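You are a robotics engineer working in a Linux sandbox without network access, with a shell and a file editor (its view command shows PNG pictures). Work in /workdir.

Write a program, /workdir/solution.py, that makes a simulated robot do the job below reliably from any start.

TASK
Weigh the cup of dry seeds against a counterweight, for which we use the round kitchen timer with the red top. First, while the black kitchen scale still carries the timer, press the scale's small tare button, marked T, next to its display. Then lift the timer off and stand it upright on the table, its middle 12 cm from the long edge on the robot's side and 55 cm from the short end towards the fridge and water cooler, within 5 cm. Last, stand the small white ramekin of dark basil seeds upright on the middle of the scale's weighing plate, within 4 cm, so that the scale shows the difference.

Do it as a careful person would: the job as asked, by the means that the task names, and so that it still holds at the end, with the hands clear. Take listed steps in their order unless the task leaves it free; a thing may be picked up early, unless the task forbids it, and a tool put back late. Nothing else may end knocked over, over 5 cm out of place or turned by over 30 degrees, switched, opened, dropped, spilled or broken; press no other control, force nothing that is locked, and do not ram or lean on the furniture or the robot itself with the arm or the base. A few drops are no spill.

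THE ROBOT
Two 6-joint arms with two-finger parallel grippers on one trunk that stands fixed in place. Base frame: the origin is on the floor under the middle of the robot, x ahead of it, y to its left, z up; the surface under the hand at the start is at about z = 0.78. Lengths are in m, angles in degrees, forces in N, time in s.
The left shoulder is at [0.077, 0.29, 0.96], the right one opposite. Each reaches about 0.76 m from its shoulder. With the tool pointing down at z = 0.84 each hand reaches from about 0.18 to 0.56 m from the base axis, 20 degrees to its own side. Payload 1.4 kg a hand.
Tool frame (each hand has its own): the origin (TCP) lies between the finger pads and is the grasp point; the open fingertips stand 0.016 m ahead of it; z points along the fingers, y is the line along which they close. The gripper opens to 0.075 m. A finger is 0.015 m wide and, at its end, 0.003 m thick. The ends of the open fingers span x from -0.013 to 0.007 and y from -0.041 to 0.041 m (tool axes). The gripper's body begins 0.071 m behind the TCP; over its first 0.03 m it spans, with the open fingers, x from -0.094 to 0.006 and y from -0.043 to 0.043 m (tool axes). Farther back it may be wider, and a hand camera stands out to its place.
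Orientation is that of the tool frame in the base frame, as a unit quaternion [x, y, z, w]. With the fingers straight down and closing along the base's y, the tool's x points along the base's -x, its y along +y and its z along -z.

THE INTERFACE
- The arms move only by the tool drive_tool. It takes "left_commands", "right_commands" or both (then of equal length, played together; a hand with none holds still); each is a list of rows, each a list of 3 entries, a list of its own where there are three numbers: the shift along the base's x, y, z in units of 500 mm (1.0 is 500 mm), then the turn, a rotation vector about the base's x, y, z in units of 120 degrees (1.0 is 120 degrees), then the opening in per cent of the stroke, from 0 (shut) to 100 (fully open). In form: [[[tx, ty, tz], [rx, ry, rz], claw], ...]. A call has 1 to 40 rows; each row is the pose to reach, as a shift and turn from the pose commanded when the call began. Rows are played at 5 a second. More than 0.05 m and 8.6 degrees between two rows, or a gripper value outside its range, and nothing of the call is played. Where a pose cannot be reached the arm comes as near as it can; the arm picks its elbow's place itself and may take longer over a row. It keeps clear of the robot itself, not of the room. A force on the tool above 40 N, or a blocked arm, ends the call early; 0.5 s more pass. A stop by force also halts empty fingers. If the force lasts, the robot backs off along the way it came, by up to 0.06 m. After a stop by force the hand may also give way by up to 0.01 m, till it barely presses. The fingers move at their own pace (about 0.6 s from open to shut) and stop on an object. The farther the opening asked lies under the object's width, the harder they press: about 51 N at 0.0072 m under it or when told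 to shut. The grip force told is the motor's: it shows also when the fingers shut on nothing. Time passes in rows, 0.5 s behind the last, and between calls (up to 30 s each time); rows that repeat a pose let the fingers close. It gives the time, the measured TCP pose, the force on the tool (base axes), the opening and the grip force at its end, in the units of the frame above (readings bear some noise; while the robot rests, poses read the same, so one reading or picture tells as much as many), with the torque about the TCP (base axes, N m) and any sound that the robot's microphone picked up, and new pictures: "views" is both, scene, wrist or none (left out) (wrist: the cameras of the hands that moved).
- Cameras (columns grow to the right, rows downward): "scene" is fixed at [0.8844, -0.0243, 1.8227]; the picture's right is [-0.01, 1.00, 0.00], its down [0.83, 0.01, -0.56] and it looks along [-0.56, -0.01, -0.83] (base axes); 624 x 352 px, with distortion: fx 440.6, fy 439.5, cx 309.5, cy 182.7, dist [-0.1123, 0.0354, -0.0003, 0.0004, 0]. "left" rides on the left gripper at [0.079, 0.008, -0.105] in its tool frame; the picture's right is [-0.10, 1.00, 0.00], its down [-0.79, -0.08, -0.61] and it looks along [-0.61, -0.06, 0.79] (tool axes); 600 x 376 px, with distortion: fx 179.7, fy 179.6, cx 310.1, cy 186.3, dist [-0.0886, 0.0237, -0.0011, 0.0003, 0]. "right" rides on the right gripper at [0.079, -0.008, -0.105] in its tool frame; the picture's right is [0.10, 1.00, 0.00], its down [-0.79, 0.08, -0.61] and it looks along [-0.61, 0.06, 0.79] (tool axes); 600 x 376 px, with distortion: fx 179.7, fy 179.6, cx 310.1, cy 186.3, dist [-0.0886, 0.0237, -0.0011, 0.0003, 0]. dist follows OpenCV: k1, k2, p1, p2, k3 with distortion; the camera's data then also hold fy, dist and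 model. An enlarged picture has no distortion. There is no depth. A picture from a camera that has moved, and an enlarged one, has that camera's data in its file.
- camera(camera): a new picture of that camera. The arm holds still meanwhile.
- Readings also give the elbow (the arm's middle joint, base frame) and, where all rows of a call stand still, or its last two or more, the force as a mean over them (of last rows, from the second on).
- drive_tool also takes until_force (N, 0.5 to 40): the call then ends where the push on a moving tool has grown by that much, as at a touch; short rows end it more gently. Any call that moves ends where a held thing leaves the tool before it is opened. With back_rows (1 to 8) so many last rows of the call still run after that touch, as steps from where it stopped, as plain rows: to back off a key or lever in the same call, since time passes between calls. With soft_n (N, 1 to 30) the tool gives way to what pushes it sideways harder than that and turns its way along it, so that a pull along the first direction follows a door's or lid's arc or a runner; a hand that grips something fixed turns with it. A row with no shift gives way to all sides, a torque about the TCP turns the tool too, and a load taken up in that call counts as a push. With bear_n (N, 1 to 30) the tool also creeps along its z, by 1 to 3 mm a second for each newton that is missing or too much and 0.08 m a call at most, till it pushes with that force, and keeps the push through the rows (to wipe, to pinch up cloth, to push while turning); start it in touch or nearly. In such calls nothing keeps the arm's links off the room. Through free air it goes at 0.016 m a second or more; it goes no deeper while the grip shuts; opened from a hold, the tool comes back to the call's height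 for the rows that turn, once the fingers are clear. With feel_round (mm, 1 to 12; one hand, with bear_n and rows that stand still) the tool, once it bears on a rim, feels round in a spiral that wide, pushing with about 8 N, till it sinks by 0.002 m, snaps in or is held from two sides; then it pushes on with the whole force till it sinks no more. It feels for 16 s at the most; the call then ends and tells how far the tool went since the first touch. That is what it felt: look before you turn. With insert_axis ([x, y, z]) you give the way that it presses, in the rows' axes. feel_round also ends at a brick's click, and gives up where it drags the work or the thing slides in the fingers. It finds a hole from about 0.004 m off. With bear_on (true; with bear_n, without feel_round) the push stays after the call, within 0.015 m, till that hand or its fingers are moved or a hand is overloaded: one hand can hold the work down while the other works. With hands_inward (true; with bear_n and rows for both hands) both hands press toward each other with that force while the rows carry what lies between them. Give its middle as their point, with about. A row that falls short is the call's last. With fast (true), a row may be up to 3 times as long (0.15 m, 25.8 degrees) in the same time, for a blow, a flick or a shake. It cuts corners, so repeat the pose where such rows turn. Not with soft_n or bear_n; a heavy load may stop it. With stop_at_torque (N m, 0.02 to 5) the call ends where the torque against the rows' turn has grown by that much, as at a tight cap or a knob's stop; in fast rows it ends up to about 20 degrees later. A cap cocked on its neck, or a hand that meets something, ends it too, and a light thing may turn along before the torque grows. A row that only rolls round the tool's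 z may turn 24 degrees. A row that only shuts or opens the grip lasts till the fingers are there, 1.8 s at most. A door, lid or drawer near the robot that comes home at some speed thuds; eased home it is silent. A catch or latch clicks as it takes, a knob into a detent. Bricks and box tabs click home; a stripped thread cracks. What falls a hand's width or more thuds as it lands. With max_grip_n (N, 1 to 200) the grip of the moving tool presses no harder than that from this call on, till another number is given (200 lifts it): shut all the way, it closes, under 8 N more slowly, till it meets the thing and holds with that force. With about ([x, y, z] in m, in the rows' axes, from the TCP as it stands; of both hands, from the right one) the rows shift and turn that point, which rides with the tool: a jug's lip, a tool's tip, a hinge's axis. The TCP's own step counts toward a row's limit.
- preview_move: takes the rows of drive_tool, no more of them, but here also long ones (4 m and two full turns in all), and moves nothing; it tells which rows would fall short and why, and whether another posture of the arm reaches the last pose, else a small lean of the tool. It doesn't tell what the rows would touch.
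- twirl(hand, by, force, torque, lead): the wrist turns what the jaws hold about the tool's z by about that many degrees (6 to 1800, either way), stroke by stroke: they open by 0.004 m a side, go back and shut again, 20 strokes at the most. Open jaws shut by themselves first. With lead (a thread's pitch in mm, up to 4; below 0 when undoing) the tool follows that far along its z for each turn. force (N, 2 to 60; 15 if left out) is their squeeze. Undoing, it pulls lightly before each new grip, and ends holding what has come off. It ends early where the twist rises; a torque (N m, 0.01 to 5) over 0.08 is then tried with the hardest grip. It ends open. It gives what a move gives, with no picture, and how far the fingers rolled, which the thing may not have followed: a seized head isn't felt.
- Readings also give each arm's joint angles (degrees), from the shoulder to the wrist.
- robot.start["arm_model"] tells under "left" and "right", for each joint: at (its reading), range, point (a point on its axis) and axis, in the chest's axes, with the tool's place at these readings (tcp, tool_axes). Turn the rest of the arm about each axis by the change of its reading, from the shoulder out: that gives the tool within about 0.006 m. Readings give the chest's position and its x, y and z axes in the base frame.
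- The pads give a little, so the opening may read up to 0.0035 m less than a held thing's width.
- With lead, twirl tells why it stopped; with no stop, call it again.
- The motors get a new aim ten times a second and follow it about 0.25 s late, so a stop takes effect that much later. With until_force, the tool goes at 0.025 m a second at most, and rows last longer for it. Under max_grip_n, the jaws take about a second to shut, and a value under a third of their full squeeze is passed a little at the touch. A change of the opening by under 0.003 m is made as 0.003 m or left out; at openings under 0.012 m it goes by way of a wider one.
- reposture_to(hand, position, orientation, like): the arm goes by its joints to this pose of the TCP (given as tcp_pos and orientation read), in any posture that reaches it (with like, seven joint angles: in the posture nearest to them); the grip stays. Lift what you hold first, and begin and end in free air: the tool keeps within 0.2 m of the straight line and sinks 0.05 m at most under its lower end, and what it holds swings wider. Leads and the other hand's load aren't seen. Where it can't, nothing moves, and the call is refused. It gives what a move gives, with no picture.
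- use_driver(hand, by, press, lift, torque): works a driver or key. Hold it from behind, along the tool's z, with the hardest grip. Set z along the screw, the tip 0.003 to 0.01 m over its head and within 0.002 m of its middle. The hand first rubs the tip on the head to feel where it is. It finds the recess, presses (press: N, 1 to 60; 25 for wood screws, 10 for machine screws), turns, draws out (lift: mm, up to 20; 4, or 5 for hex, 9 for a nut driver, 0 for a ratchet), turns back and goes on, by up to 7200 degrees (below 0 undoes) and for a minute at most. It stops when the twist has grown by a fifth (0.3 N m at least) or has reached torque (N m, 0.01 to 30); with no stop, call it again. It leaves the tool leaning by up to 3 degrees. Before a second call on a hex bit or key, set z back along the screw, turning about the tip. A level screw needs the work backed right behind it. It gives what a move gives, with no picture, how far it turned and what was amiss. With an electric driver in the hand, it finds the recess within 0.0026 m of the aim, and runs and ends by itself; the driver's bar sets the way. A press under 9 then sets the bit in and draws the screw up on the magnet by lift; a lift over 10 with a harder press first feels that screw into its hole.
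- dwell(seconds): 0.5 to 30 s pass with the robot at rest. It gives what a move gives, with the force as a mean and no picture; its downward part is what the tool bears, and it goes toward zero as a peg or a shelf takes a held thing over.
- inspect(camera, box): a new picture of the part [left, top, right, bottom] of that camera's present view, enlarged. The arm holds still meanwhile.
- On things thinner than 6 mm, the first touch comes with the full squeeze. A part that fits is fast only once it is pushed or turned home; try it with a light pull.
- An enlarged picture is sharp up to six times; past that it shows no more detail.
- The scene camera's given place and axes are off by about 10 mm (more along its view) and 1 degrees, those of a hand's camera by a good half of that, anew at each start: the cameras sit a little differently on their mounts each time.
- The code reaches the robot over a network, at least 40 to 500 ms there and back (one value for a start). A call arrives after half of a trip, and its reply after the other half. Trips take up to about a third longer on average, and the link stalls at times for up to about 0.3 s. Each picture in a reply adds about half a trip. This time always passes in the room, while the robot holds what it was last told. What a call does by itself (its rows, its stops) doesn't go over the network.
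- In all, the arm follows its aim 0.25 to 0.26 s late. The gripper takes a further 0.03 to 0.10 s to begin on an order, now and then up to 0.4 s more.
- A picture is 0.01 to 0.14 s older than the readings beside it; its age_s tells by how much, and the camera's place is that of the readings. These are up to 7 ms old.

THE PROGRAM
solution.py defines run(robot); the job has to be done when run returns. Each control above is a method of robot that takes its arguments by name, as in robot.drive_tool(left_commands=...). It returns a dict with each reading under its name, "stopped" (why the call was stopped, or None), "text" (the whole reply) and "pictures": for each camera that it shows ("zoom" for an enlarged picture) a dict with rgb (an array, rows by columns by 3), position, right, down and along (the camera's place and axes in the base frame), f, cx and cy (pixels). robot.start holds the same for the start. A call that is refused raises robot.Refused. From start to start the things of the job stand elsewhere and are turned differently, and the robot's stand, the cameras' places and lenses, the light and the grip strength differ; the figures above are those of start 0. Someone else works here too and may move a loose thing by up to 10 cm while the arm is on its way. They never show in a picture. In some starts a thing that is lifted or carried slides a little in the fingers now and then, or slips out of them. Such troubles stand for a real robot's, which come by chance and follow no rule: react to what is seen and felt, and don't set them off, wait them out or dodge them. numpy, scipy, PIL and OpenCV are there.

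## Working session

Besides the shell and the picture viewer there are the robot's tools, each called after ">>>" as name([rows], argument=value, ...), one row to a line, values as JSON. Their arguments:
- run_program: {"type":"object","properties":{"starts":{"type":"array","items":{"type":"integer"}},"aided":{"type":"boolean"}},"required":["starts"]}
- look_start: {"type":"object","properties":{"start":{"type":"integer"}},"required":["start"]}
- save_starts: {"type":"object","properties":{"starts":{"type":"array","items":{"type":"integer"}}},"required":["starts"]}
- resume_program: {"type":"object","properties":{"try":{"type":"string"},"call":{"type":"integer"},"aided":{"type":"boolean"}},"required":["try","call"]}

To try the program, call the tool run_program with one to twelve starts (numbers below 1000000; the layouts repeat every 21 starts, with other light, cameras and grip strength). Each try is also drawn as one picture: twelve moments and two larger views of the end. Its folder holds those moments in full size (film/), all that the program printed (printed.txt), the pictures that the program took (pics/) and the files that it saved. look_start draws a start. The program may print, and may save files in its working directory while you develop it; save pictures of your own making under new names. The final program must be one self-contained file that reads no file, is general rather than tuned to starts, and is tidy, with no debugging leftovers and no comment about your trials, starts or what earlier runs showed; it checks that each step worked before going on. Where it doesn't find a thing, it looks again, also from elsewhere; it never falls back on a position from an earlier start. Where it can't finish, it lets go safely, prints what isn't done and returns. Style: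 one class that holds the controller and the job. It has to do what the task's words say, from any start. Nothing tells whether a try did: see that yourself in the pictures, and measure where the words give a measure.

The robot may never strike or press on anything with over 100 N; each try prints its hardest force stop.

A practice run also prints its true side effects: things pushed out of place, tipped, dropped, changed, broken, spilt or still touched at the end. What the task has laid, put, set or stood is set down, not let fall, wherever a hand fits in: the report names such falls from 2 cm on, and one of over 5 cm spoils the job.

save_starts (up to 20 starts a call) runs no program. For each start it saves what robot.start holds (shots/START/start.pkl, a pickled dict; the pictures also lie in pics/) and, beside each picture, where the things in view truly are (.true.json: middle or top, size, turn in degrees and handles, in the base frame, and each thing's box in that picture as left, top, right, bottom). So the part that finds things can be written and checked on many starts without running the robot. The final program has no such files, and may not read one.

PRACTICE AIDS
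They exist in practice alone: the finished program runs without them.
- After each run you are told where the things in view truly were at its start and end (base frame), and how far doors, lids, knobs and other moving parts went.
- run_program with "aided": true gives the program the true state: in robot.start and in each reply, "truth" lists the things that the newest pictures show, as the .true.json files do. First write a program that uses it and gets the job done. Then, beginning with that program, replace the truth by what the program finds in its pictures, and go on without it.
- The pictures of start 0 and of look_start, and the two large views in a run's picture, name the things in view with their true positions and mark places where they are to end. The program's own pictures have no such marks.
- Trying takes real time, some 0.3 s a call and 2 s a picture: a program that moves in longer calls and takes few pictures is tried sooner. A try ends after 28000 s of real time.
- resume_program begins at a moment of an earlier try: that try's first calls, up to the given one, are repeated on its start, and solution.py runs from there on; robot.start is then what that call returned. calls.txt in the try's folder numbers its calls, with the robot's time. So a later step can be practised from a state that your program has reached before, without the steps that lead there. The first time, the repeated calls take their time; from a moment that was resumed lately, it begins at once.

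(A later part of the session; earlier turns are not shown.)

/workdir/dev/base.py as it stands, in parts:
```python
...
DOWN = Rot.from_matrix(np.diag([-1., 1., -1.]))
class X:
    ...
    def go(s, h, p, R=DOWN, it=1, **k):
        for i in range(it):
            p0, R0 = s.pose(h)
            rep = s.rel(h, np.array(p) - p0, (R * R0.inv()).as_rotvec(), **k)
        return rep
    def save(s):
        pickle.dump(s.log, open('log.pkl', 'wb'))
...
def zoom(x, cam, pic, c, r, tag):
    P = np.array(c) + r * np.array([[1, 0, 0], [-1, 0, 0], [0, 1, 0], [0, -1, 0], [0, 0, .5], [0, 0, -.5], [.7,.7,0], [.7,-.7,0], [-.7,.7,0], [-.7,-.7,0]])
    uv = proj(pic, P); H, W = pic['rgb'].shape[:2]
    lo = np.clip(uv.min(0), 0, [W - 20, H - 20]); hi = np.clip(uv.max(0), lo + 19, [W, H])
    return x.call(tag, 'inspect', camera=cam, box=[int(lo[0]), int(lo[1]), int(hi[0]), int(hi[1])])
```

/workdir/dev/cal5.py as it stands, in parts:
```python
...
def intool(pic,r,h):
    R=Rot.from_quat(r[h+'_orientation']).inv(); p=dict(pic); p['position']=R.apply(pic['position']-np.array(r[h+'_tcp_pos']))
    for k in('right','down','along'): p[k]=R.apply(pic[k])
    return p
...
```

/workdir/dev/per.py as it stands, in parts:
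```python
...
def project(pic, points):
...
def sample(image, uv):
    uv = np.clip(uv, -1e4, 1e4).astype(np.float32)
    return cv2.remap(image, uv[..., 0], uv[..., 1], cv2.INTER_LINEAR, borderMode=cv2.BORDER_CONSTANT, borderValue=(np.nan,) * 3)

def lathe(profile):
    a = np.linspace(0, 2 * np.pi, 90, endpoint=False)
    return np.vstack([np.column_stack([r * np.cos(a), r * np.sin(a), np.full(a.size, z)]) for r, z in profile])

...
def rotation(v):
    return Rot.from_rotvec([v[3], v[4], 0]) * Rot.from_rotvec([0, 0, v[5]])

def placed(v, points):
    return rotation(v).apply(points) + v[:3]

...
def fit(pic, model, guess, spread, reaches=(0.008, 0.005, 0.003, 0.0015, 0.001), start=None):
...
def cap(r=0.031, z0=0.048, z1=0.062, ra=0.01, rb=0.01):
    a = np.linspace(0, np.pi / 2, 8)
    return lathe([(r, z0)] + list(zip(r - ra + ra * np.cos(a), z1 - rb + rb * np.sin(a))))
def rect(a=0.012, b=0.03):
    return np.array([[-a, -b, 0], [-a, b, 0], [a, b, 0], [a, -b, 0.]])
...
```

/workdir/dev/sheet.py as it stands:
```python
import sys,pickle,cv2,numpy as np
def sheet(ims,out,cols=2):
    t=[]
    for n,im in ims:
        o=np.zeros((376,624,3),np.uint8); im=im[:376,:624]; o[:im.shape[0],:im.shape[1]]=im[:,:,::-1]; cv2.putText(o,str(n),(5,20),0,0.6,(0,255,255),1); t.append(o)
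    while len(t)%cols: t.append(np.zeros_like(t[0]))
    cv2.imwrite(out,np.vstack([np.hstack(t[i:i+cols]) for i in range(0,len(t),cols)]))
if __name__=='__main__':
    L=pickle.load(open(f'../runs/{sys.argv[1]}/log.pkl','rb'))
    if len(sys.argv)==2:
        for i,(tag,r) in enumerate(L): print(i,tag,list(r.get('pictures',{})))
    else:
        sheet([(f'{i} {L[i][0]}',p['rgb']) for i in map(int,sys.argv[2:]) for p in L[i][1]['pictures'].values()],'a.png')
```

View /workdir/dev/a.png

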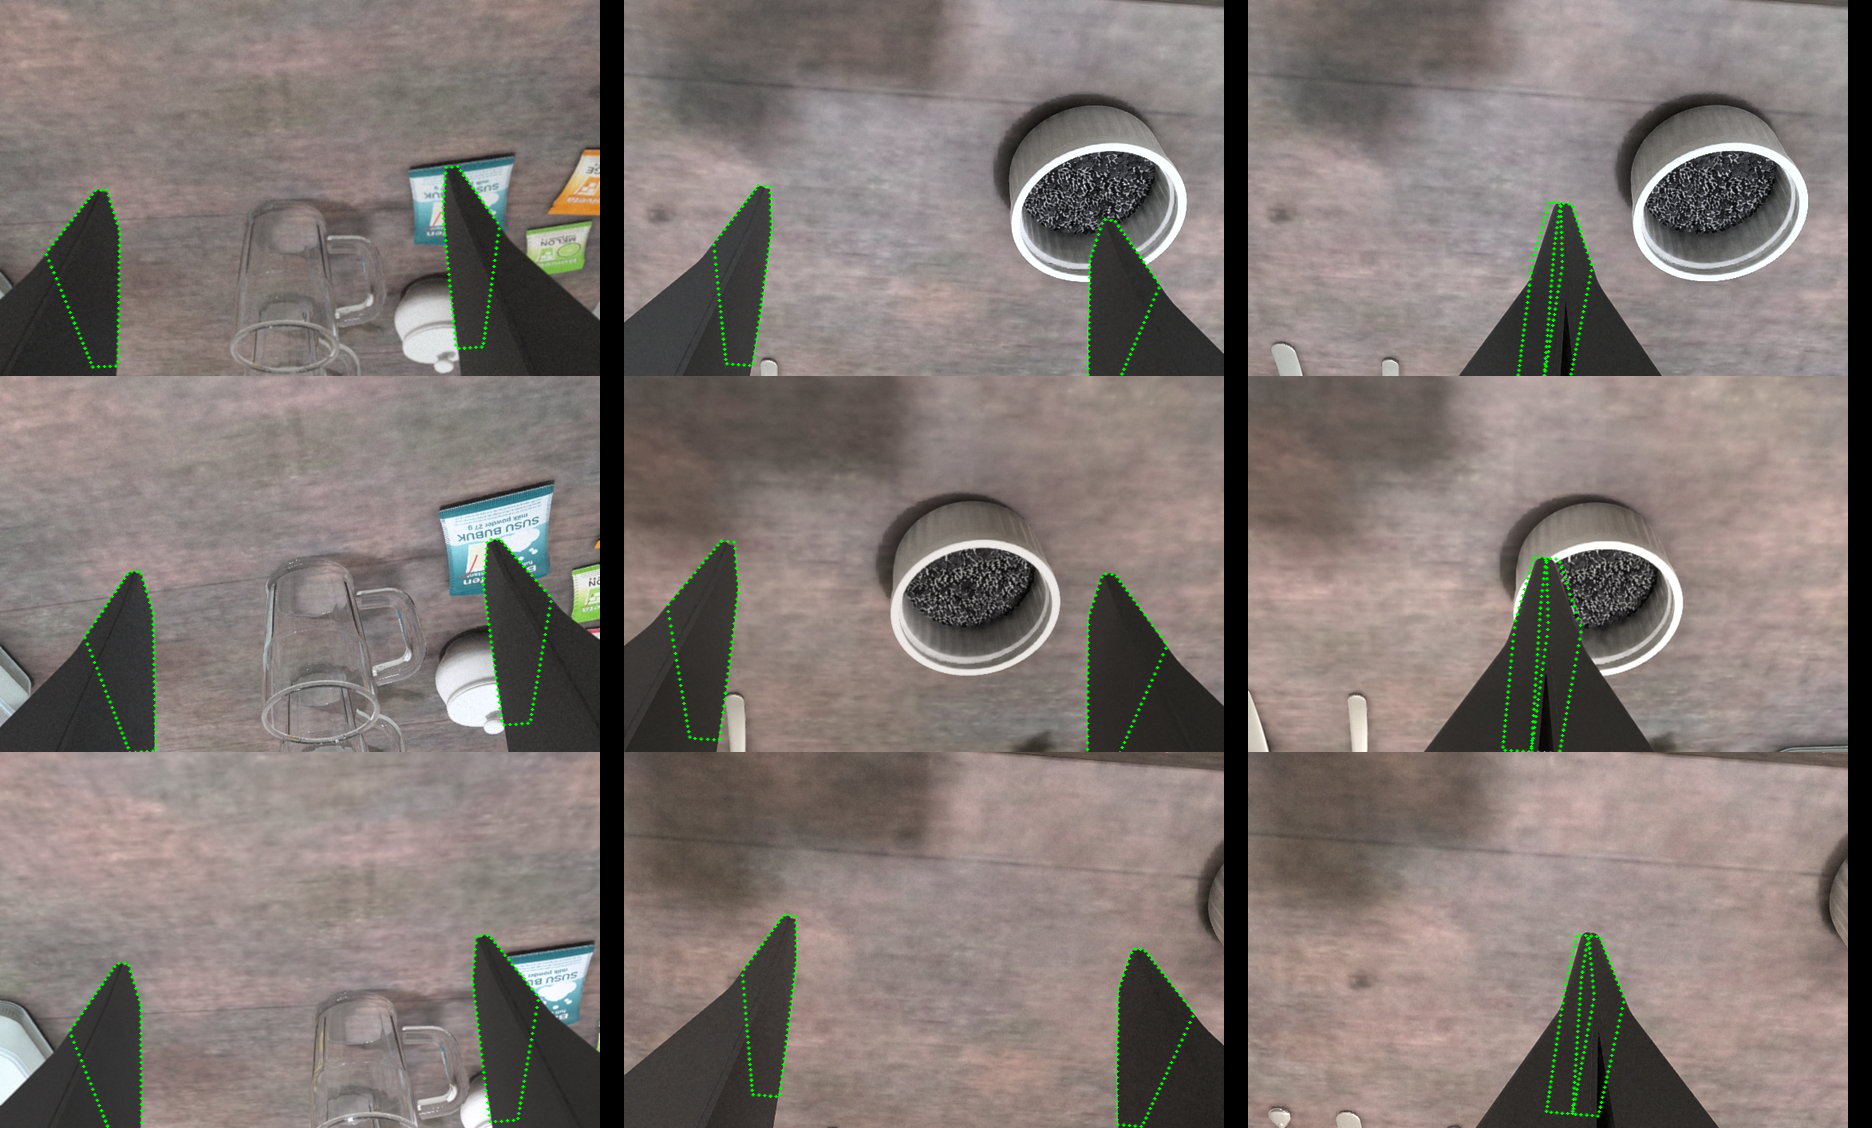

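```bash
cd /workdir/dev; cat > cal6.py <<'E'
from per import *
from cal5 import intool
import pickle
np.set_printoptions(precision=4,suppress=True,linewidth=200)
def fingers(w):
    c=np.array([[x,w/2+y,z] for z,xs,t in((.0155,(.0055,-.006),.0026),(-0.0086,(.0072,-.0257),.0058)) for x in xs for y in(0,t)])
    return [(c*[1,s,1],'dark') for s in(-1,1)]
SF=np.array([.006,.006,.006,.012,.012,.012])
def best(pic,model,g,S,d,**k):
    return max([fit(pic,model,g,S,start=g+[dx,dy,0,0,0,0],**k) for dx in (-d,0,d) for dy in (-d,0,d)],key=lambda r:r[1])
def corrected(pic,r,h,m):
    R=Rot.from_quat(r[h+'_orientation']); t=intool(pic,r,h); M=rotation(m).inv(); p=dict(pic)
    p['position']=R.apply(M.apply(t['position']-m[:3]))+np.array(r[h+'_tcp_pos'])
    for k in('right','down','along'): p[k]=R.apply(M.apply(t[k]))
    return p
S=np.array([.03,.03,.012,.06,.06,1e-4]); SY=S.copy(); SY[5]=.2
CAP=[(cap(.031,.048,.0574,.0113,.0094),'red')]
RAM=[(lathe([(.0421,.002),(.0445,.0447),(.0435,.0458)]),'light'),(lathe([(.0402,.0453)]),'dark')]
for run in ('003_start5','003_start12','003_start4'):
    L=pickle.load(open(f'../runs/{run}/log.pkl','rb'))
    T={t['name']:t for t in L[0][1]['truth']}
    b=np.array(T['kitchen scale tare button']['centre'])+[0,0.055,-0.001]; t=np.array(T['kitchen timer']['centre'])-[0,0,.017]; r=np.array(T['ramekin']['centre'])-[0,0,.023]
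    M={h:best(intool(L[i][1]['pictures']['zoom'],L[i-1][1],h),fingers(L[i-1][1][h+'_width']),np.zeros(6),SF,.006,reaches=(.006,.003,.0015,.001))[0] for i,h in((5,'left'),(7,'right'))}
    print(run,{h:(m[:3]*1000).round(1) for h,m in M.items()})
    for i,h,m,c,s in ((14,'right',[(rect(),'light')],b,SY),(17,'right',[(rect(),'light')],b,SY),(21,'right',RAM,r,S),(24,'right',RAM,r,S),(29,'left',CAP,t,S),(32,'left',CAP,t,S)):
        pic=corrected(L[i][1]['pictures']['zoom'],L[i-1][1],h,M[h]); g=np.r_[c,0,0,0]
        v,q,md,e=best(pic,m,g,s,.012)
        tcp=np.array(L[i-1][1][h+'_tcp_pos']); tt=rotation(v).inv().apply(tcp-v[:3])+c
        print('  ',i,'d mm',((v-g)[:3]*1000).round(1),'rot',np.degrees(v[3:]).round(1),'q %.2f md %.2f'%(q,md),'true tcp - read',((tt-tcp)*1000).round(1))
    # cap against display in the scene zoom
    pic=L[1][1]['pictures']['zoom']; SS=np.array([.03,.03,.02,.015,.015,.1])
    vd,q,md,e=best(pic,[(rect(),'light')],np.r_[b,0,0,0],SS,.012)
    g=np.r_[placed(vd,[0.104,0,0]),vd[3:]]; vt,q2,_,_=best(pic,CAP,g,np.array([.02,.02,.02,1e-4,1e-4,1e-4]),.005)
    ray=vt[:3]-pic['position']; e=vt[:3]-g[:3]; k=-(e[:2]@ray[:2])/(ray[:2]@ray[:2]); print('   scene',q,q2,np.degrees(vd[3:]).round(1),(e*1000).round(1),'on axis:',((e+k*ray)*1000).round(1))
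E
time python3 cal6.py
```

```text
003_start5 {'left': array([-1.6, -5.7,  3.7]), 'right': array([-7. ,  2.3,  1.7])}
   14 d mm [-1.4 -2.5 -1. ] rot [-0.9  0.3  1.4] q 1.00 md 0.01 true tcp - read [-0.6  0.5  0.1]
   17 d mm [-0.4 -1.5 -1.6] rot [-0.9  0.5  1.3] q 1.00 md 0.01 true tcp - read [-1.3  0.6  0.8]
   21 d mm [-3.1 -3.4 -0.5] rot [-1.1  1.3  0. ] q 0.99 md 0.11 true tcp - read [-0.3  0.6 -0.1]
   24 d mm [-2.2 -1.8 -1.9] rot [-1.1  1.3 -0. ] q 0.97 md 0.12 true tcp - read [ 0.1 -0.1  1.2]
   29 d mm [2.6 3.  1.3] rot [ 0.4 -0.8 -0. ] q 1.00 md 0.03 true tcp - read [-0.5 -2.  -1. ]
   32 d mm [2.6 1.6 1.9] rot [ 0.5 -0.6 -0. ] q 1.00 md 0.05 true tcp - read [-1.5 -0.7 -1.8]
   scene 1.0 1.0 [ 0.1  0.  -0.6] [ 1.6 15.1 -8.4] on axis: [-1.5  0.3  1.8]
003_start12 {'left': array([-0.1,  3. ,  0.8]), 'right': array([ 3.5, -1.7, -6.8])}
   14 d mm [4.7 0.4 3. ] rot [-1.5 -2.3  1.3] q 1.00 md 0.01 true tcp - read [-1.3 -3.5 -4.4]
   17 d mm [1.8 2.8 2.5] rot [-1.4 -2.2  1.4] q 1.00 md 0.01 true tcp - read [-1.  -4.2 -3.9]
   21 d mm [-0.2 -9.7  1.2] rot [-3.5 -0.1  0. ] q 0.93 md 0.12 true tcp - read [ 0.5  0.7 -3.4]
   24 d mm [-1.1 -6.4  0.1] rot [-3.5 -0.  -0. ] q 0.97 md 0.19 true tcp - read [ 1.2  0.8 -2.4]
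   29 d mm [-4.1 -8.6  5. ] rot [-3.4  0.3 -0. ] q 1.00 md 0.04 true tcp - read [ 3.4 -0.3 -3.6]
   32 d mm [-3.5 -7.1  5.2] rot [-3.2  0.4  0. ] q 0.92 md 0.06 true tcp - read [ 2.8  1.2 -4.7]
   scene 1.0 1.0 [ 0.  -0.   0.3] [-0.5  0.5  2.9] on axis: [-0.6  0.3  2.8]
003_start4 {'left': array([-3.5, -0.5, -1.9]), 'right': array([-2.3,  7.7,  2.7])}
   14 d mm [1.1 4.7 4.6] rot [ 0.4 -1.4  0.8] q 1.00 md 0.02 true tcp - read [ 1.  -4.  -4.2]
   17 d mm [-0.2  4.7  4. ] rot [ 0.5 -1.3  0.7] q 1.00 md 0.01 true tcp - read [ 0.8 -4.3 -3.5]
   21 d mm [ 3.4 -1.1  2.6] rot [-0.6 -1.4  0. ] q 0.99 md 0.11 true tcp - read [ 0.1 -0.4 -3.3]
   24 d mm [ 1.9 -0.7  1.4] rot [-0.7 -1.3 -0. ] q 0.95 md 0.11 true tcp - read [ 0.2 -0.4 -2.2]
   29 d mm [  5.3 -12.1   9.7] rot [-1.5 -2.4 -0. ] q 0.71 md 0.02 true tcp - read [ 0.7  8.2 -7.7]
   32 d mm [  3.5 -10.3   8.4] rot [-1.6 -2.3 -0. ] q 0.67 md 0.02 true tcp - read [ 0.3  7.6 -7.4]
   scene 1.0 1.0 [-0.1  0.6 -0.5] [-15.5   2.3 -21.4] on axis: [0.  0.  8.4]
real	0m18.486s
user	0m18.304s
sys	0m0.179s
```

```bash
cd /workdir/dev; cat > det.py <<'E'
from per import *
TABLE_Z=0.78; CELL=0.002
def top_view(pic, z, centre, half):
    xs, ys = (c + np.arange(-h, h, CELL) for c, h in zip(centre, half))
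    grid = np.stack(np.broadcast_arrays(xs[:, None], ys[None, :], z), -1)
    return sample(pic['rgb'].astype(np.float32), project(pic, grid)), grid
def shifted(image, dx, dy):
    move = np.float32([[1, 0, -dy / CELL], [0, 1, -dx / CELL]])
    return cv2.warpAffine(image, move, image.shape[::-1], borderValue=np.nan)
def around(image, radius, count=16):
    a = np.linspace(0, 2 * np.pi, count, endpoint=False)
    return np.array([shifted(image, radius * c, radius * s) for c, s in zip(np.cos(a), np.sin(a))])
def lightness(top, blur):
    return cv2.GaussianBlur(np.log(top.mean(-1) + 15), (0, 0), blur / CELL)
def timer_score(top):
    r, g, b = np.moveaxis(top, -1, 0)
    red = cv2.GaussianBlur((r - g - np.maximum(g - b, 0)) / (r + 30), (0, 0), 1.5)
    inside = np.nan_to_num(around(red, 0.022)).mean(0)
    return inside - np.nan_to_num(around(red, 0.04)).mean(0), np.zeros(red.shape)
def ramekin_score(top):
    light = lightness(top, 0.0012)
    scores = []
    for size in (0.94, 1.0, 1.06):
        inner, rim, outer = (around(light, size * r, 24) for r in (0.034, 0.0425, 0.05))
        scores.append(np.nan_to_num(np.clip(rim - inner, -0.3, 0.4) + np.clip(rim - outer, -0.3, 0.3)).mean(0))
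    return np.max(scores, 0), np.zeros(light.shape)
def scale_score(top):
    light = lightness(top, 0.003)
    yaws = np.radians(np.arange(-180, 180, 12)); scores = []
    for yaw in yaws:
        c, s = np.cos(yaw), np.sin(yaw)
        def level(spots): return np.array([shifted(light, c * x - s * y, s * x + c * y) for x, y in spots])
        display = level([(x, y) for x in (-0.007, 0.007) for y in (-0.023, 0, 0.023)])
        frame = level([(x, y) for x in (-0.019, 0.019) for y in (-0.02, 0.02)] + [(0, -0.039), (0, 0.039)])
        plate = level([(x, y) for x in (0.05, 0.11, 0.17) for y in (-0.065, 0.065)])
        lit = np.sort(display, 0)[1]
        scores.append(np.nan_to_num(lit - np.sort(frame, 0)[-2]) + 0.5 * np.nan_to_num(lit - plate, nan=0.5).mean(0))
    return np.max(scores, 0), yaws[np.argmax(scores, 0)]
def peaks(score, yaw, grid, count=3):
    out = []; score = score.copy()
    for _ in range(count):
        i = np.unravel_index(np.argmax(score), score.shape)
        out.append((score[i], grid[i][:2], yaw[i]))
        score[np.linalg.norm(grid - grid[i], axis=-1) < 0.03] = -9
    return out
if __name__=='__main__':
    import pickle,json,time
    np.set_printoptions(precision=3,suppress=True,linewidth=200)
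    for s in range(20):
        st=pickle.load(open(f'../shots/{s}/start.pkl','rb'))
        T={t['name']:t for t in json.load(open(f'../shots/{s}/pics/000_scene.true.json'))['things']}
        true={'scale':np.array(T['kitchen scale tare button']['centre'][:2])+[0,.055],'timer':np.array(T['kitchen timer']['centre'][:2]),'ramekin':np.array(T['ramekin']['centre'][:2])}
        for cam in('scene','left','right'):
            line=f'{s:2d} {cam:5s}'; t0=time.time()
            for n,f,z in(('scale',scale_score,.798),('timer',timer_score,.852),('ramekin',ramekin_score,.826)):
                top,grid=top_view(st['pictures'][cam],z,(0.45,0),(0.3,0.55)); P=peaks(*f(top),grid)
                e=np.linalg.norm(P[0][1]-true[n])
                line+=' | %s %s e%3.0f s %.2f/%.2f'%(n,'ok ' if e<.045 else 'BAD',e*1000,P[0][0],P[1][0])+(' yaw %4.0f'%np.degrees(P[0][2]) if n=='scale' else '')
            print(line,'%.1fs'%(time.time()-t0), st['pictures'][cam]['dist'][:2] if cam=='scene' else '')
E
python3 det.py
```

```text
 0 scene | scale ok  e 28 s 1.25/0.97 yaw    0 | timer ok  e 24 s 0.56/0.28 | ramekin ok  e 26 s 0.64/0.30 1.3s [-0.112  0.035]
 0 left  | scale ok  e 25 s 1.21/0.78 yaw    0 | timer ok  e 13 s 0.26/0.20 | ramekin ok  e 25 s 0.53/0.21 1.2s 
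 0 right | scale ok  e 14 s 1.30/0.97 yaw    0 | timer ok  e 18 s 0.36/0.14 | ramekin ok  e 16 s 0.64/0.23 1.3s 
 1 scene | scale ok  e 36 s 1.19/0.61 yaw    0 | timer ok  e 32 s 0.53/0.41 | ramekin ok  e 31 s 0.70/0.25 1.2s [-0.112  0.035]
 1 left  | scale ok  e 17 s 1.16/0.70 yaw    0 | timer ok  e 17 s 0.28/0.15 | ramekin ok  e 30 s 0.58/0.17 1.3s 
 1 right | scale ok  e  2 s 1.16/0.70 yaw    0 | timer ok  e  4 s 0.25/0.18 | ramekin ok  e 16 s 0.49/0.19 1.4s 
 2 scene | scale ok  e  5 s 1.21/0.77 yaw    0 | timer ok  e  5 s 0.55/0.39 | ramekin ok  e  3 s 0.66/0.28 1.5s [-0.112  0.035]
 2 left  | scale ok  e 30 s 1.16/0.73 yaw    0 | timer ok  e 26 s 0.19/0.18 | ramekin BAD e 53 s 0.49/0.17 1.5s 
 2 right | scale ok  e 18 s 1.18/0.74 yaw    0 | timer ok  e 16 s 0.54/0.13 | ramekin ok  e 17 s 0.47/0.20 1.6s 
 3 scene | scale ok  e 15 s 1.20/0.74 yaw    0 | timer ok  e 13 s 0.53/0.37 | ramekin ok  e 13 s 0.65/0.30 1.5s [-0.112  0.035]
 3 left  | scale ok  e 31 s 1.15/0.71 yaw    0 | timer BAD e609 s 0.20/0.14 | ramekin BAD e 46 s 0.44/0.20 1.5s 
 3 right | scale ok  e  7 s 1.16/0.80 yaw    0 | timer ok  e 12 s 0.54/0.18 | ramekin ok  e 12 s 0.68/0.24 1.3s 
 4 scene | scale ok  e  8 s 1.18/0.66 yaw    0 | timer ok  e  4 s 0.53/0.29 | ramekin ok  e  2 s 0.65/0.23 1.5s [-0.112  0.035]
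 4 left  | scale ok  e 28 s 1.13/0.64 yaw    0 | timer BAD e546 s 0.16/0.11 | ramekin ok  e 27 s 0.54/0.18 1.4s 
 4 right | scale ok  e 15 s 0.73/0.64 yaw   12 | timer ok  e 10 s 0.40/0.17 | ramekin ok  e 17 s 0.42/0.21 1.4s 
 5 scene | scale ok  e  4 s 1.02/0.71 yaw    0 | timer ok  e  5 s 0.42/0.14 | ramekin ok  e  3 s 0.67/0.18 1.6s [-0.112  0.035]
 5 left  | scale BAD e365 s 0.69/0.68 yaw -144 | timer ok  e 25 s 0.48/0.22 | ramekin ok  e 35 s 0.51/0.21 1.5s 
 5 right | scale ok  e  4 s 1.10/0.64 yaw    0 | timer ok  e  8 s 0.27/0.17 | ramekin ok  e 12 s 0.33/0.24 1.6s 
 6 scene | scale ok  e 11 s 1.18/0.72 yaw    0 | timer ok  e 13 s 0.53/0.46 | ramekin ok  e 20 s 0.60/0.28 1.6s [-0.112  0.035]
 6 left  | scale ok  e  8 s 1.22/0.68 yaw    0 | timer BAD e408 s 0.26/0.19 | ramekin ok  e  7 s 0.52/0.18 1.3s 
 6 right | scale ok  e 15 s 1.23/0.74 yaw    0 | timer ok  e 24 s 0.32/0.15 | ramekin ok  e 20 s 0.32/0.20 1.3s 
 7 scene | scale ok  e 23 s 1.10/0.82 yaw    0 | timer ok  e 27 s 0.50/0.41 | ramekin ok  e 30 s 0.55/0.28 1.2s [-0.112  0.035]
 7 left  | scale ok  e 12 s 1.18/0.74 yaw    0 | timer BAD e550 s 0.20/0.18 | ramekin ok  e 17 s 0.47/0.20 1.2s 
 7 right | scale ok  e 13 s 1.08/0.73 yaw    0 | timer BAD e614 s 0.12/0.11 | ramekin ok  e  0 s 0.32/0.21 1.1s 
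 8 scene | scale ok  e 22 s 1.14/0.64 yaw    0 | timer ok  e 20 s 0.55/0.44 | ramekin ok  e 27 s 0.67/0.25 1.2s [-0.112  0.035]
 8 left  | scale ok  e 40 s 1.02/0.73 yaw    0 | timer BAD e539 s 0.15/0.15 | ramekin BAD e 63 s 0.52/0.19 1.1s 
 8 right | scale ok  e 11 s 1.09/0.68 yaw    0 | timer ok  e  9 s 0.24/0.17 | ramekin ok  e 18 s 0.37/0.21 1.1s 
 9 scene | scale ok  e 18 s 1.19/0.81 yaw    0 | timer ok  e 14 s 0.54/0.30 | ramekin ok  e 15 s 0.63/0.28 1.1s [-0.112  0.035]
 9 left  | scale ok  e 25 s 1.18/0.78 yaw    0 | timer BAD e421 s 0.60/0.52 | ramekin ok  e 35 s 0.55/0.19 1.2s 
 9 right | scale ok  e  5 s 1.15/0.85 yaw    0 | timer ok  e 17 s 0.33/0.15 | ramekin ok  e  8 s 0.54/0.24 1.2s 
10 scene | scale ok  e 19 s 1.23/0.80 yaw    0 | timer ok  e 16 s 0.54/0.41 | ramekin ok  e 21 s 0.62/0.28 1.2s [-0.112  0.035]
10 left  | scale ok  e 10 s 1.06/0.81 yaw    0 | timer ok  e 15 s 0.21/0.19 | ramekin ok  e 19 s 0.36/0.17 1.2s 
10 right | scale ok  e  1 s 1.13/0.83 yaw    0 | timer ok  e  1 s 0.20/0.15 | ramekin ok  e 13 s 0.45/0.17 1.2s 
11 scene | scale ok  e 21 s 1.19/0.88 yaw    0 | timer ok  e 17 s 0.48/0.20 | ramekin ok  e 16 s 0.65/0.22 1.2s [-0.112  0.035]
11 left  | scale ok  e 18 s 0.82/0.68 yaw    0 | timer ok  e 13 s 0.46/0.16 | ramekin BAD e538 s 0.21/0.21 1.2s 
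11 right | scale ok  e 17 s 1.06/0.63 yaw    0 | timer ok  e 22 s 0.43/0.13 | ramekin ok  e  9 s 0.65/0.19 1.1s 
12 scene | scale ok  e 15 s 1.15/0.98 yaw    0 | timer ok  e 15 s 0.51/0.46 | ramekin ok  e 15 s 0.58/0.28 1.3s [-0.112  0.035]
12 left  | scale ok  e  6 s 1.06/0.71 yaw    0 | timer ok  e 13 s 0.34/0.20 | ramekin ok  e 18 s 0.53/0.19 1.2s 
12 right | scale ok  e 12 s 1.11/0.69 yaw    0 | timer ok  e 11 s 0.54/0.15 | ramekin ok  e  8 s 0.44/0.21 1.2s 
13 scene | scale BAD e392 s 0.94/0.93 yaw  -84 | timer ok  e  4 s 0.51/0.45 | ramekin ok  e  6 s 0.61/0.29 1.2s [-0.112  0.035]
13 left  | scale ok  e  8 s 0.82/0.74 yaw    0 | timer ok  e  9 s 0.55/0.17 | ramekin ok  e 14 s 0.57/0.19 1.2s 
13 right | scale ok  e 22 s 0.88/0.77 yaw    0 | timer ok  e 19 s 0.45/0.20 | ramekin ok  e  9 s 0.43/0.23 1.2s 
14 scene | scale ok  e 30 s 1.09/0.70 yaw    0 | timer ok  e 26 s 0.46/0.23 | ramekin ok  e 25 s 0.63/0.29 1.2s [-0.112  0.035]
14 left  | scale ok  e  4 s 1.16/0.75 yaw    0 | timer ok  e 11 s 0.26/0.19 | ramekin ok  e  1 s 0.45/0.19 1.2s 
14 right | scale ok  e 11 s 1.22/0.67 yaw    0 | timer ok  e  9 s 0.50/0.16 | ramekin ok  e  9 s 0.45/0.19 1.2s 
15 scene | scale ok  e 15 s 1.18/0.74 yaw    0 | timer ok  e 15 s 0.47/0.24 | ramekin ok  e 10 s 0.62/0.22 1.1s [-0.112  0.035]
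15 left  | scale ok  e  7 s 1.06/0.69 yaw    0 | timer ok  e 15 s 0.49/0.20 | ramekin ok  e 30 s 0.43/0.19 1.2s 
15 right | scale ok  e 29 s 1.25/0.72 yaw    0 | timer ok  e 36 s 0.56/0.10 | ramekin ok  e 18 s 0.57/0.17 1.2s 
16 scene | scale BAD e197 s 1.20/1.09 yaw -180 | timer ok  e 23 s 0.48/0.32 | ramekin ok  e 28 s 0.53/0.30 1.2s [-0.112  0.035]
16 left  | scale ok  e  9 s 1.13/0.76 yaw    0 | timer ok  e  5 s 0.32/0.18 | ramekin ok  e 11 s 0.30/0.19 1.1s 
16 right | scale ok  e  2 s 1.18/0.74 yaw    0 | timer ok  e  1 s 0.54/0.12 | ramekin ok  e  6 s 0.62/0.22 1.2s 
17 scene | scale ok  e 22 s 1.19/0.94 yaw    0 | timer ok  e 18 s 0.55/0.45 | ramekin ok  e 20 s 0.61/0.29 1.2s [-0.112  0.035]
17 left  | scale ok  e 32 s 1.27/0.79 yaw    0 | timer ok  e 25 s 0.31/0.19 | ramekin ok  e 39 s 0.54/0.20 1.2s 
17 right | scale ok  e  8 s 1.20/0.71 yaw    0 | timer ok  e  9 s 0.35/0.13 | ramekin ok  e  5 s 0.50/0.21 1.2s 
18 scene | scale ok  e 15 s 1.03/0.70 yaw    0 | timer ok  e 20 s 0.48/0.33 | ramekin ok  e 24 s 0.50/0.26 1.3s [-0.112  0.035]
18 left  | scale ok  e 13 s 1.13/0.66 yaw    0 | timer BAD e572 s 0.24/0.23 | ramekin ok  e 19 s 0.45/0.19 1.2s 
18 right | scale ok  e  2 s 1.06/0.72 yaw    0 | timer ok  e  1 s 0.53/0.13 | ramekin ok  e  5 s 0.61/0.26 1.3s 
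19 scene | scale ok  e 23 s 1.26/0.67 yaw    0 | timer ok  e 25 s 0.54/0.41 | ramekin ok  e 21 s 0.70/0.26 1.3s [-0.112  0.035]
19 left  | scale ok  e 27 s 1.08/0.84 yaw    0 | timer ok  e 31 s 0.26/0.18 | ramekin BAD e 54 s 0.56/0.21 1.3s 
19 right | scale ok  e  9 s 1.23/0.77 yaw    0 | timer ok  e 11 s 0.53/0.13 | ramekin ok  e  7 s 0.45/0.18 1.2s 
```

```bash
cd /workdir; cat dev/base.py > solution.py; cat >> solution.py <<'E'
def run(robot):
    x = X(robot)
    T = dict(x.T)
    b = np.array(T['kitchen scale tare button']['centre']) + [0, 0.055, 0]
    sc = robot.start['pictures']['scene']
    for n, r in (('kitchen scale tare button', .09), ('kitchen timer', .09), ('ramekin', .09)):
        zoom(x, 'scene', sc, T[n]['centre'], r, n)
    rep = x.go('left', [0.28, 0.42, 1.02], DOWN, views='wrist', tag='Lsurvey')
    zoom(x, 'left', rep['pictures']['left'], b, 0.08, 'disp')
    rep = x.go('right', [0.28, -0.42, 1.02], DOWN, views='both', tag='Rsurvey')
    x.save()
E
```

```text
(no output)
```

>>> run_program(starts=[1,2,6,7,9,11,13,16], aided=true)

```text
start 1: the program ran to its end; ended at 6 s after 6 calls; force stops 0; side effects: none; picture: runs/004_start1/film.png
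truly, at the start (base frame, m): kitchen scale tare button middle [0.349, -0.035, 0.799], slid to -0.0 (shut 0.0, open 0.002); kitchen timer middle [0.453, 0.02, 0.815], turned -90.0 degrees; table front strip top [0.425, 0.0, 0.78], turned -90.0 degrees; ramekin middle [0.448, -0.242, 0.803], turned 60.0 degrees; kitchen scale pan top [0.453, 0.02, 0.798], turned -90.0 degrees; dial middle [0.453, 0.02, 0.846], turned to 0.0 degrees (shut 0.0, open 355.0); kitchen scale middle [0.435, 0.02, 0.789], turned -90.0 degrees; artificial flower bunch middle [0.694, -0.193, 0.877], turned -90.0 degrees; woven flower basket middle [0.707, -0.185, 0.826], turned -90.0 degrees; clear plastic tub middle [0.7, 0.0, 0.812], turned -88.0 degrees; coconut jelly middle [0.699, 0.0, 0.79]
truly, at the end (base frame, m): kitchen scale tare button middle [0.349, -0.035, 0.799], slid to -0.0 (shut 0.0, open 0.002); kitchen timer middle [0.453, 0.02, 0.815], turned -90.0 degrees; table front strip top [0.425, 0.0, 0.78], turned -90.0 degrees; ramekin middle [0.448, -0.242, 0.803], turned 60.0 degrees; kitchen scale pan top [0.453, 0.02, 0.798], turned -90.0 degrees; glass mug middle [0.662, 0.432, 0.846], turned 110.0 degrees
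truly, parts that move: kitchen scale tare button slides from 0 (shut) to 2 (open) mm: -0 at the start, -0 to -0 on the way, -0 at the end; dial turns from 0 (shut) to 355 (open) degrees: 0 at the start, 0 to 0 on the way, 0 at the end
Lsurvey left t 3.4 d [-0.0353  0.313   0.0293] p [0.2792 0.4197 1.0194] rot [ 0.2 -0.2 -0.1] F [-5.3, -3.1, -4.3] w 0.0751 0.0 None
Rsurvey right t 6.3 d [-0.0274 -0.2914  0.0298] p [ 0.2788 -0.42    1.0209] rot [-0.3  0.  -0.2] F [-5.0, 3.0, -4.5] w 0.0751 0.0 None

start 2: the program ran to its end; ended at 7 s after 6 calls; force stops 0; side effects: none; picture: runs/004_start2/film.png
truly, at the start (base frame, m): kitchen scale tare button middle [0.299, -0.135, 0.799], slid to -0.0 (shut 0.0, open 0.002); kitchen timer middle [0.403, -0.08, 0.815], turned -90.0 degrees; table front strip top [0.375, -0.1, 0.78], turned -90.0 degrees; ramekin middle [0.435, -0.321, 0.803], turned -87.0 degrees; kitchen scale pan top [0.403, -0.08, 0.798], turned -90.0 degrees; dial middle [0.403, -0.08, 0.846], turned to 0.0 degrees (shut 0.0, open 355.0); kitchen scale middle [0.385, -0.08, 0.789], turned -90.0 degrees; artificial flower bunch middle [0.644, -0.293, 0.877], turned -90.0 degrees; woven flower basket middle [0.657, -0.285, 0.826], turned -90.0 degrees; clear plastic tub middle [0.65, -0.1, 0.812], turned -88.0 degrees; coconut jelly middle [0.649, -0.1, 0.79]
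truly, at the end (base frame, m): kitchen scale tare button middle [0.299, -0.135, 0.799], slid to -0.0 (shut 0.0, open 0.002); kitchen timer middle [0.403, -0.08, 0.815], turned -90.0 degrees; table front strip top [0.375, -0.1, 0.78], turned -90.0 degrees; ramekin middle [0.435, -0.321, 0.803], turned -87.0 degrees; kitchen scale pan top [0.403, -0.08, 0.798], turned -90.0 degrees; milk powder sachet middle [0.59, 0.47, 0.786], turned -82.0 degrees; glass mug middle [0.612, 0.332, 0.846], turned 110.0 degrees; dial middle [0.403, -0.08, 0.846], turned to 0.0 degrees (shut 0.0, open 355.0); artificial flower bunch middle [0.644, -0.293, 0.877], turned -90.0 degrees; orange drink sachet middle [0.57, 0.59, 0.784], turned -96.0 degrees; kitchen scale middle [0.385, -0.08, 0.789], turned -90.0 degrees; milk powder sachet tear strip middle [0.647, 0.478, 0.784], turned -82.0 degrees; orange drink sachet tear strip middle [0.612, 0.586, 0.784], turned -96.0 degrees; woven flower basket middle [0.657, -0.285, 0.826], turned -90.0 degrees; spoon middle [0.62, -0.52, 0.789], turned -4.0 degrees
truly, parts that move: kitchen scale tare button slides from 0 (shut) to 2 (open) mm: -0 at the start, -0 to -0 on the way, -0 at the end; dial turns from 0 (shut) to 355 (open) degrees: 0 at the start, 0 to 0 on the way, 0 at the end
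Lsurvey left t 4.3 d [0.0083 0.4049 0.0284] p [0.2778 0.421  1.0204] rot [ 0.5  0.  -0.1] F [-3.1, -2.6, -2.8] w 0.075 0.0 None
Rsurvey right t 6.5 d [-0.022  -0.1664  0.0302] p [ 0.2779 -0.4197  1.0193] rot [-0.3  0.  -0.3] F [-5.2, 3.2, -4.4] w 0.075 0.1 None

start 6: the program ran to its end; ended at 6 s after 6 calls; force stops 0; side effects: none; picture: runs/004_start6/film.png
truly, at the start (base frame, m): kitchen scale tare button middle [0.299, -0.085, 0.799], slid to -0.0 (shut 0.0, open 0.002); kitchen timer middle [0.403, -0.03, 0.815], turned -90.0 degrees; table front strip top [0.375, -0.05, 0.78], turned -90.0 degrees; ramekin middle [0.452, -0.285, 0.803], turned -77.0 degrees; kitchen scale pan top [0.403, -0.03, 0.798], turned -90.0 degrees; dial middle [0.403, -0.03, 0.846], turned to 0.0 degrees (shut 0.0, open 355.0); kitchen scale middle [0.385, -0.03, 0.789], turned -90.0 degrees; artificial flower bunch middle [0.644, -0.243, 0.877], turned -90.0 degrees; woven flower basket middle [0.657, -0.235, 0.826], turned -90.0 degrees; clear plastic tub middle [0.65, -0.05, 0.812], turned -88.0 degrees; coconut jelly middle [0.649, -0.05, 0.79]
truly, at the end (base frame, m): kitchen scale tare button middle [0.299, -0.085, 0.799], slid to -0.0 (shut 0.0, open 0.002); kitchen timer middle [0.403, -0.03, 0.815], turned -90.0 degrees; table front strip top [0.375, -0.05, 0.78], turned -90.0 degrees; ramekin middle [0.452, -0.285, 0.803], turned -77.0 degrees; kitchen scale pan top [0.403, -0.03, 0.798], turned -90.0 degrees; glass mug middle [0.612, 0.382, 0.846], turned 110.0 degrees; milk powder sachet middle [0.59, 0.52, 0.786], turned -82.0 degrees; artificial flower bunch middle [0.644, -0.243, 0.877], turned -90.0 degrees; orange drink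 sachet middle [0.57, 0.64, 0.784], turned -96.0 degrees; spoon middle [0.62, -0.47, 0.789], turned -4.0 degrees; dial middle [0.403, -0.03, 0.846], turned to 0.0 degrees (shut 0.0, open 355.0)
truly, parts that move: kitchen scale tare button slides from 0 (shut) to 2 (open) mm: -0 at the start, -0 to -0 on the way, -0 at the end; dial turns from 0 (shut) to 355 (open) degrees: 0 at the start, 0 to 0 on the way, 0 at the end
Lsurvey left t 3.5 d [0.0214 0.3351 0.0299] p [0.2799 0.4217 1.0211] rot [0.5 0.  0.1] F [-5.3, -3.5, -3.9] w 0.075 0.0 None
Rsurvey right t 6.1 d [-0.0136 -0.261   0.0303] p [ 0.2775 -0.4203  1.0195] rot [-0.7  0.1 -0.2] F [-5.1, 3.4, -4.7] w 0.075 0.1 None

start 7: the program ran to its end; ended at 7 s after 6 calls; force stops 0; side effects: none; picture: runs/004_start7/film.png
truly, at the start (base frame, m): kitchen scale tare button middle [0.349, -0.085, 0.799], slid to -0.0 (shut 0.0, open 0.002); kitchen timer middle [0.453, -0.03, 0.815], turned -90.0 degrees; table front strip top [0.425, -0.05, 0.78], turned -90.0 degrees; ramekin middle [0.544, -0.268, 0.803], turned 5.0 degrees; kitchen scale pan top [0.453, -0.03, 0.798], turned -90.0 degrees; dial middle [0.453, -0.03, 0.846], turned to 0.0 degrees (shut 0.0, open 355.0); kitchen scale middle [0.435, -0.03, 0.789], turned -90.0 degrees; artificial flower bunch middle [0.694, -0.243, 0.877], turned -90.0 degrees
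truly, at the end (base frame, m): kitchen scale tare button middle [0.349, -0.085, 0.799], slid to -0.0 (shut 0.0, open 0.002); kitchen timer middle [0.453, -0.03, 0.815], turned -90.0 degrees; table front strip top [0.425, -0.05, 0.78], turned -90.0 degrees; ramekin middle [0.544, -0.268, 0.803], turned 5.0 degrees; kitchen scale pan top [0.453, -0.03, 0.798], turned -90.0 degrees; glass mug middle [0.662, 0.382, 0.846], turned 110.0 degrees; milk powder sachet middle [0.64, 0.52, 0.786], turned -82.0 degrees
truly, parts that move: kitchen scale tare button slides from 0 (shut) to 2 (open) mm: -0 at the start, -0 to -0 on the way, -0 at the end; dial turns from 0 (shut) to 355 (open) degrees: 0 at the start, 0 to 0 on the way, 0 at the end
Lsurvey left t 3.5 d [-0.035   0.3125  0.0294] p [0.2782 0.422  1.0213] rot [0.5 0.1 0.2] F [-5.3, -3.1, -3.2] w 0.0751 0.1 None
Rsurvey right t 6.5 d [-0.0065 -0.2477  0.0302] p [ 0.2804 -0.4161  1.0206] rot [-0.5 -0.1 -0.3] F [-3.7, 3.1, -4.6] w 0.0751 0.0 None

start 9: the program ran to its end; ended at 7 s after 6 calls; force stops 0; side effects: none; picture: runs/004_start9/film.png
truly, at the start (base frame, m): kitchen scale tare button middle [0.299, -0.085, 0.799], slid to -0.0 (shut 0.0, open 0.002); kitchen timer middle [0.403, -0.03, 0.815], turned -90.0 degrees; table front strip top [0.375, -0.05, 0.78], turned -90.0 degrees; ramekin middle [0.372, -0.2, 0.803], turned -148.0 degrees; kitchen scale pan top [0.403, -0.03, 0.798], turned -90.0 degrees; dial middle [0.403, -0.03, 0.846], turned to 0.0 degrees (shut 0.0, open 355.0); kitchen scale middle [0.385, -0.03, 0.789], turned -90.0 degrees; artificial flower bunch middle [0.644, -0.243, 0.877], turned -90.0 degrees; woven flower basket middle [0.657,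 -0.235, 0.826], turned -90.0 degrees; clear plastic tub middle [0.65, -0.05, 0.812], turned -88.0 degrees; coconut jelly middle [0.649, -0.05, 0.79]; glass mug middle [0.612, 0.382, 0.846], turned 110.0 degrees
truly, at the end (base frame, m): kitchen scale tare button middle [0.299, -0.085, 0.799], slid to -0.0 (shut 0.0, open 0.002); kitchen timer middle [0.403, -0.03, 0.815], turned -90.0 degrees; table front strip top [0.375, -0.05, 0.78], turned -90.0 degrees; ramekin middle [0.372, -0.2, 0.803], turned -148.0 degrees; kitchen scale pan top [0.403, -0.03, 0.798], turned -90.0 degrees; glass mug middle [0.612, 0.382, 0.846], turned 110.0 degrees; milk powder sachet middle [0.59, 0.52, 0.786], turned -82.0 degrees; artificial flower bunch middle [0.644, -0.243, 0.877], turned -90.0 degrees; orange drink sachet middle [0.57, 0.64, 0.784], turned -96.0 degrees; dial middle [0.403, -0.03, 0.846], turned to 0.0 degrees (shut 0.0, open 355.0); spoon middle [0.62, -0.47, 0.789], turned -4.0 degrees
truly, parts that move: kitchen scale tare button slides from 0 (shut) to 2 (open) mm: -0 at the start, -0 to -0 on the way, -0 at the end; dial turns from 0 (shut) to 355 (open) degrees: 0 at the start, 0 to 0 on the way, 0 at the end
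Lsurvey left t 3.6 d [-0.0321  0.3057  0.0294] p [0.2789 0.421  1.0192] rot [0.5 0.1 0.1] F [-3.7, -1.3, -2.9] w 0.075 0.0 None
Rsurvey right t 6.7 d [-0.017  -0.2709  0.0302] p [ 0.278  -0.4206  1.0197] rot [-0.3  0.  -0.1] F [-0.4, 1.7, -0.6] w 0.075 0.1 None

start 11: the program ran to its end; ended at 7 s after 6 calls; force stops 0; side effects: none; picture: runs/004_start11/film.png
truly, at the start (base frame, m): kitchen scale tare button middle [0.399, -0.085, 0.799], slid to -0.0 (shut 0.0, open 0.002); kitchen timer middle [0.503, -0.03, 0.815], turned -90.0 degrees; table front strip top [0.475, -0.05, 0.78], turned -90.0 degrees; ramekin middle [0.501, -0.204, 0.803], turned 164.0 degrees; kitchen scale pan top [0.503, -0.03, 0.798], turned -90.0 degrees; dial middle [0.503, -0.03, 0.846], turned to 0.0 degrees (shut 0.0, open 355.0); kitchen scale middle [0.485, -0.03, 0.789], turned -90.0 degrees; artificial flower bunch middle [0.744, -0.243, 0.877], turned -90.0 degrees
truly, at the end (base frame, m): kitchen scale tare button middle [0.399, -0.085, 0.799], slid to -0.0 (shut 0.0, open 0.002); kitchen timer middle [0.503, -0.03, 0.815], turned -90.0 degrees; table front strip top [0.475, -0.05, 0.78], turned -90.0 degrees; ramekin middle [0.501, -0.204, 0.803], turned 164.0 degrees; kitchen scale pan top [0.503, -0.03, 0.798], turned -90.0 degrees
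truly, parts that move: kitchen scale tare button slides from 0 (shut) to 2 (open) mm: -0 at the start, -0 to -0 on the way, -0 at the end; dial turns from 0 (shut) to 355 (open) degrees: 0 at the start, 0 to 0 on the way, 0 at the end
Lsurvey left t 3.9 d [0.0192 0.3419 0.0298] p [0.2789 0.4217 1.0199] rot [0.5 0.  0. ] F [0.5, -1.3, -1.1] w 0.075 0.1 None
Rsurvey right t 6.7 d [-0.0541 -0.212   0.0303] p [ 0.2797 -0.4189  1.018 ] rot [-0.5  0.  -0.3] F [-3.9, 2.6, -3.3] w 0.075 0.1 None

start 13: the program ran to its end; ended at 8 s after 6 calls; force stops 0; side effects: none; picture: runs/004_start13/film.png
truly, at the start (base frame, m): kitchen scale tare button middle [0.299, -0.035, 0.799], slid to -0.0 (shut 0.0, open 0.002); kitchen timer middle [0.403, 0.02, 0.815], turned -90.0 degrees; table front strip top [0.375, 0.0, 0.78], turned -90.0 degrees; ramekin middle [0.468, -0.248, 0.803], turned 7.0 degrees; kitchen scale pan top [0.403, 0.02, 0.798], turned -90.0 degrees; dial middle [0.403, 0.02, 0.846], turned to 0.0 degrees (shut 0.0, open 355.0); kitchen scale middle [0.385, 0.02, 0.789], turned -90.0 degrees; artificial flower bunch middle [0.644, -0.193, 0.877], turned -90.0 degrees; woven flower basket middle [0.657, -0.185, 0.826], turned -90.0 degrees; clear plastic tub middle [0.65, 0.0, 0.812], turned -88.0 degrees; coconut jelly middle [0.649, 0.0, 0.79]
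truly, at the end (base frame, m): kitchen scale tare button middle [0.299, -0.035, 0.799], slid to -0.0 (shut 0.0, open 0.002); kitchen timer middle [0.403, 0.02, 0.815], turned -90.0 degrees; table front strip top [0.375, 0.0, 0.78], turned -90.0 degrees; ramekin middle [0.468, -0.248, 0.803], turned 7.0 degrees; kitchen scale pan top [0.403, 0.02, 0.798], turned -90.0 degrees; glass mug middle [0.612, 0.432, 0.846], turned 110.0 degrees; milk powder sachet middle [0.59, 0.57, 0.786], turned -82.0 degrees; spoon middle [0.62, -0.42, 0.789], turned -4.0 degrees; teaspoon middle [0.59, -0.59, 0.787], turned 5.0 degrees
truly, parts that move: kitchen scale tare button slides from 0 (shut) to 2 (open) mm: -0 at the start, -0 to -0 on the way, -0 at the end; dial turns from 0 (shut) to 355 (open) degrees: 0 at the start, 0 to 0 on the way, 0 at the end
Lsurvey left t 4.0 d [0.0207 0.3336 0.03  ] p [0.279  0.4221 1.0199] rot [0.3 0.  0.1] F [-4.9, -3.6, -4.3] w 0.0749 0.0 None
Rsurvey right t 7.2 d [-0.0202 -0.2762  0.0296] p [ 0.2778 -0.4206  1.0196] rot [-0.3  0.  -0.1] F [-4.5, 3.0, -3.7] w 0.0749 0.2 None

start 16: the program ran to its end; ended at 8 s after 6 calls; force stops 0; side effects: none; picture: runs/004_start16/film.png
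truly, at the start (base frame, m): kitchen scale tare button middle [0.349, -0.085, 0.799], slid to -0.0 (shut 0.0, open 0.002); kitchen timer middle [0.453, -0.03, 0.815], turned -90.0 degrees; table front strip top [0.425, -0.05, 0.78], turned -90.0 degrees; ramekin middle [0.493, -0.259, 0.803], turned 72.0 degrees; kitchen scale pan top [0.453, -0.03, 0.798], turned -90.0 degrees; dial middle [0.453, -0.03, 0.846], turned to 0.0 degrees (shut 0.0, open 355.0); kitchen scale middle [0.435, -0.03, 0.789], turned -90.0 degrees; artificial flower bunch middle [0.694, -0.243, 0.877], turned -90.0 degrees; woven flower basket middle [0.707, -0.235, 0.826], turned -90.0 degrees; clear plastic tub middle [0.7, -0.05, 0.812], turned -88.0 degrees
truly, at the end (base frame, m): kitchen scale tare button middle [0.349, -0.085, 0.799], slid to -0.0 (shut 0.0, open 0.002); kitchen timer middle [0.453, -0.03, 0.815], turned -90.0 degrees; table front strip top [0.425, -0.05, 0.78], turned -90.0 degrees; ramekin middle [0.493, -0.259, 0.803], turned 72.0 degrees; kitchen scale pan top [0.453, -0.03, 0.798], turned -90.0 degrees; glass mug middle [0.662, 0.382, 0.846], turned 110.0 degrees; milk powder sachet middle [0.64, 0.52, 0.786], turned -82.0 degrees
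truly, parts that move: kitchen scale tare button slides from 0 (shut) to 2 (open) mm: -0 at the start, -0 to -0 on the way, -0 at the end; dial turns from 0 (shut) to 355 (open) degrees: 0 at the start, 0 to 0 on the way, 0 at the end
Lsurvey left t 4.5 d [0.0186 0.3384 0.0302] p [0.2787 0.4204 1.0201] rot [0.5 0.2 0.2] F [-3.8, -3.4, -3.5] w 0.075 0.0 None
Rsurvey right t 7.5 d [-0.0524 -0.2073  0.0298] p [ 0.2792 -0.4197  1.0196] rot [-0.2  0.  -0.1] F [-2.2, 2.0, -2.4] w 0.075 0.0 None
```

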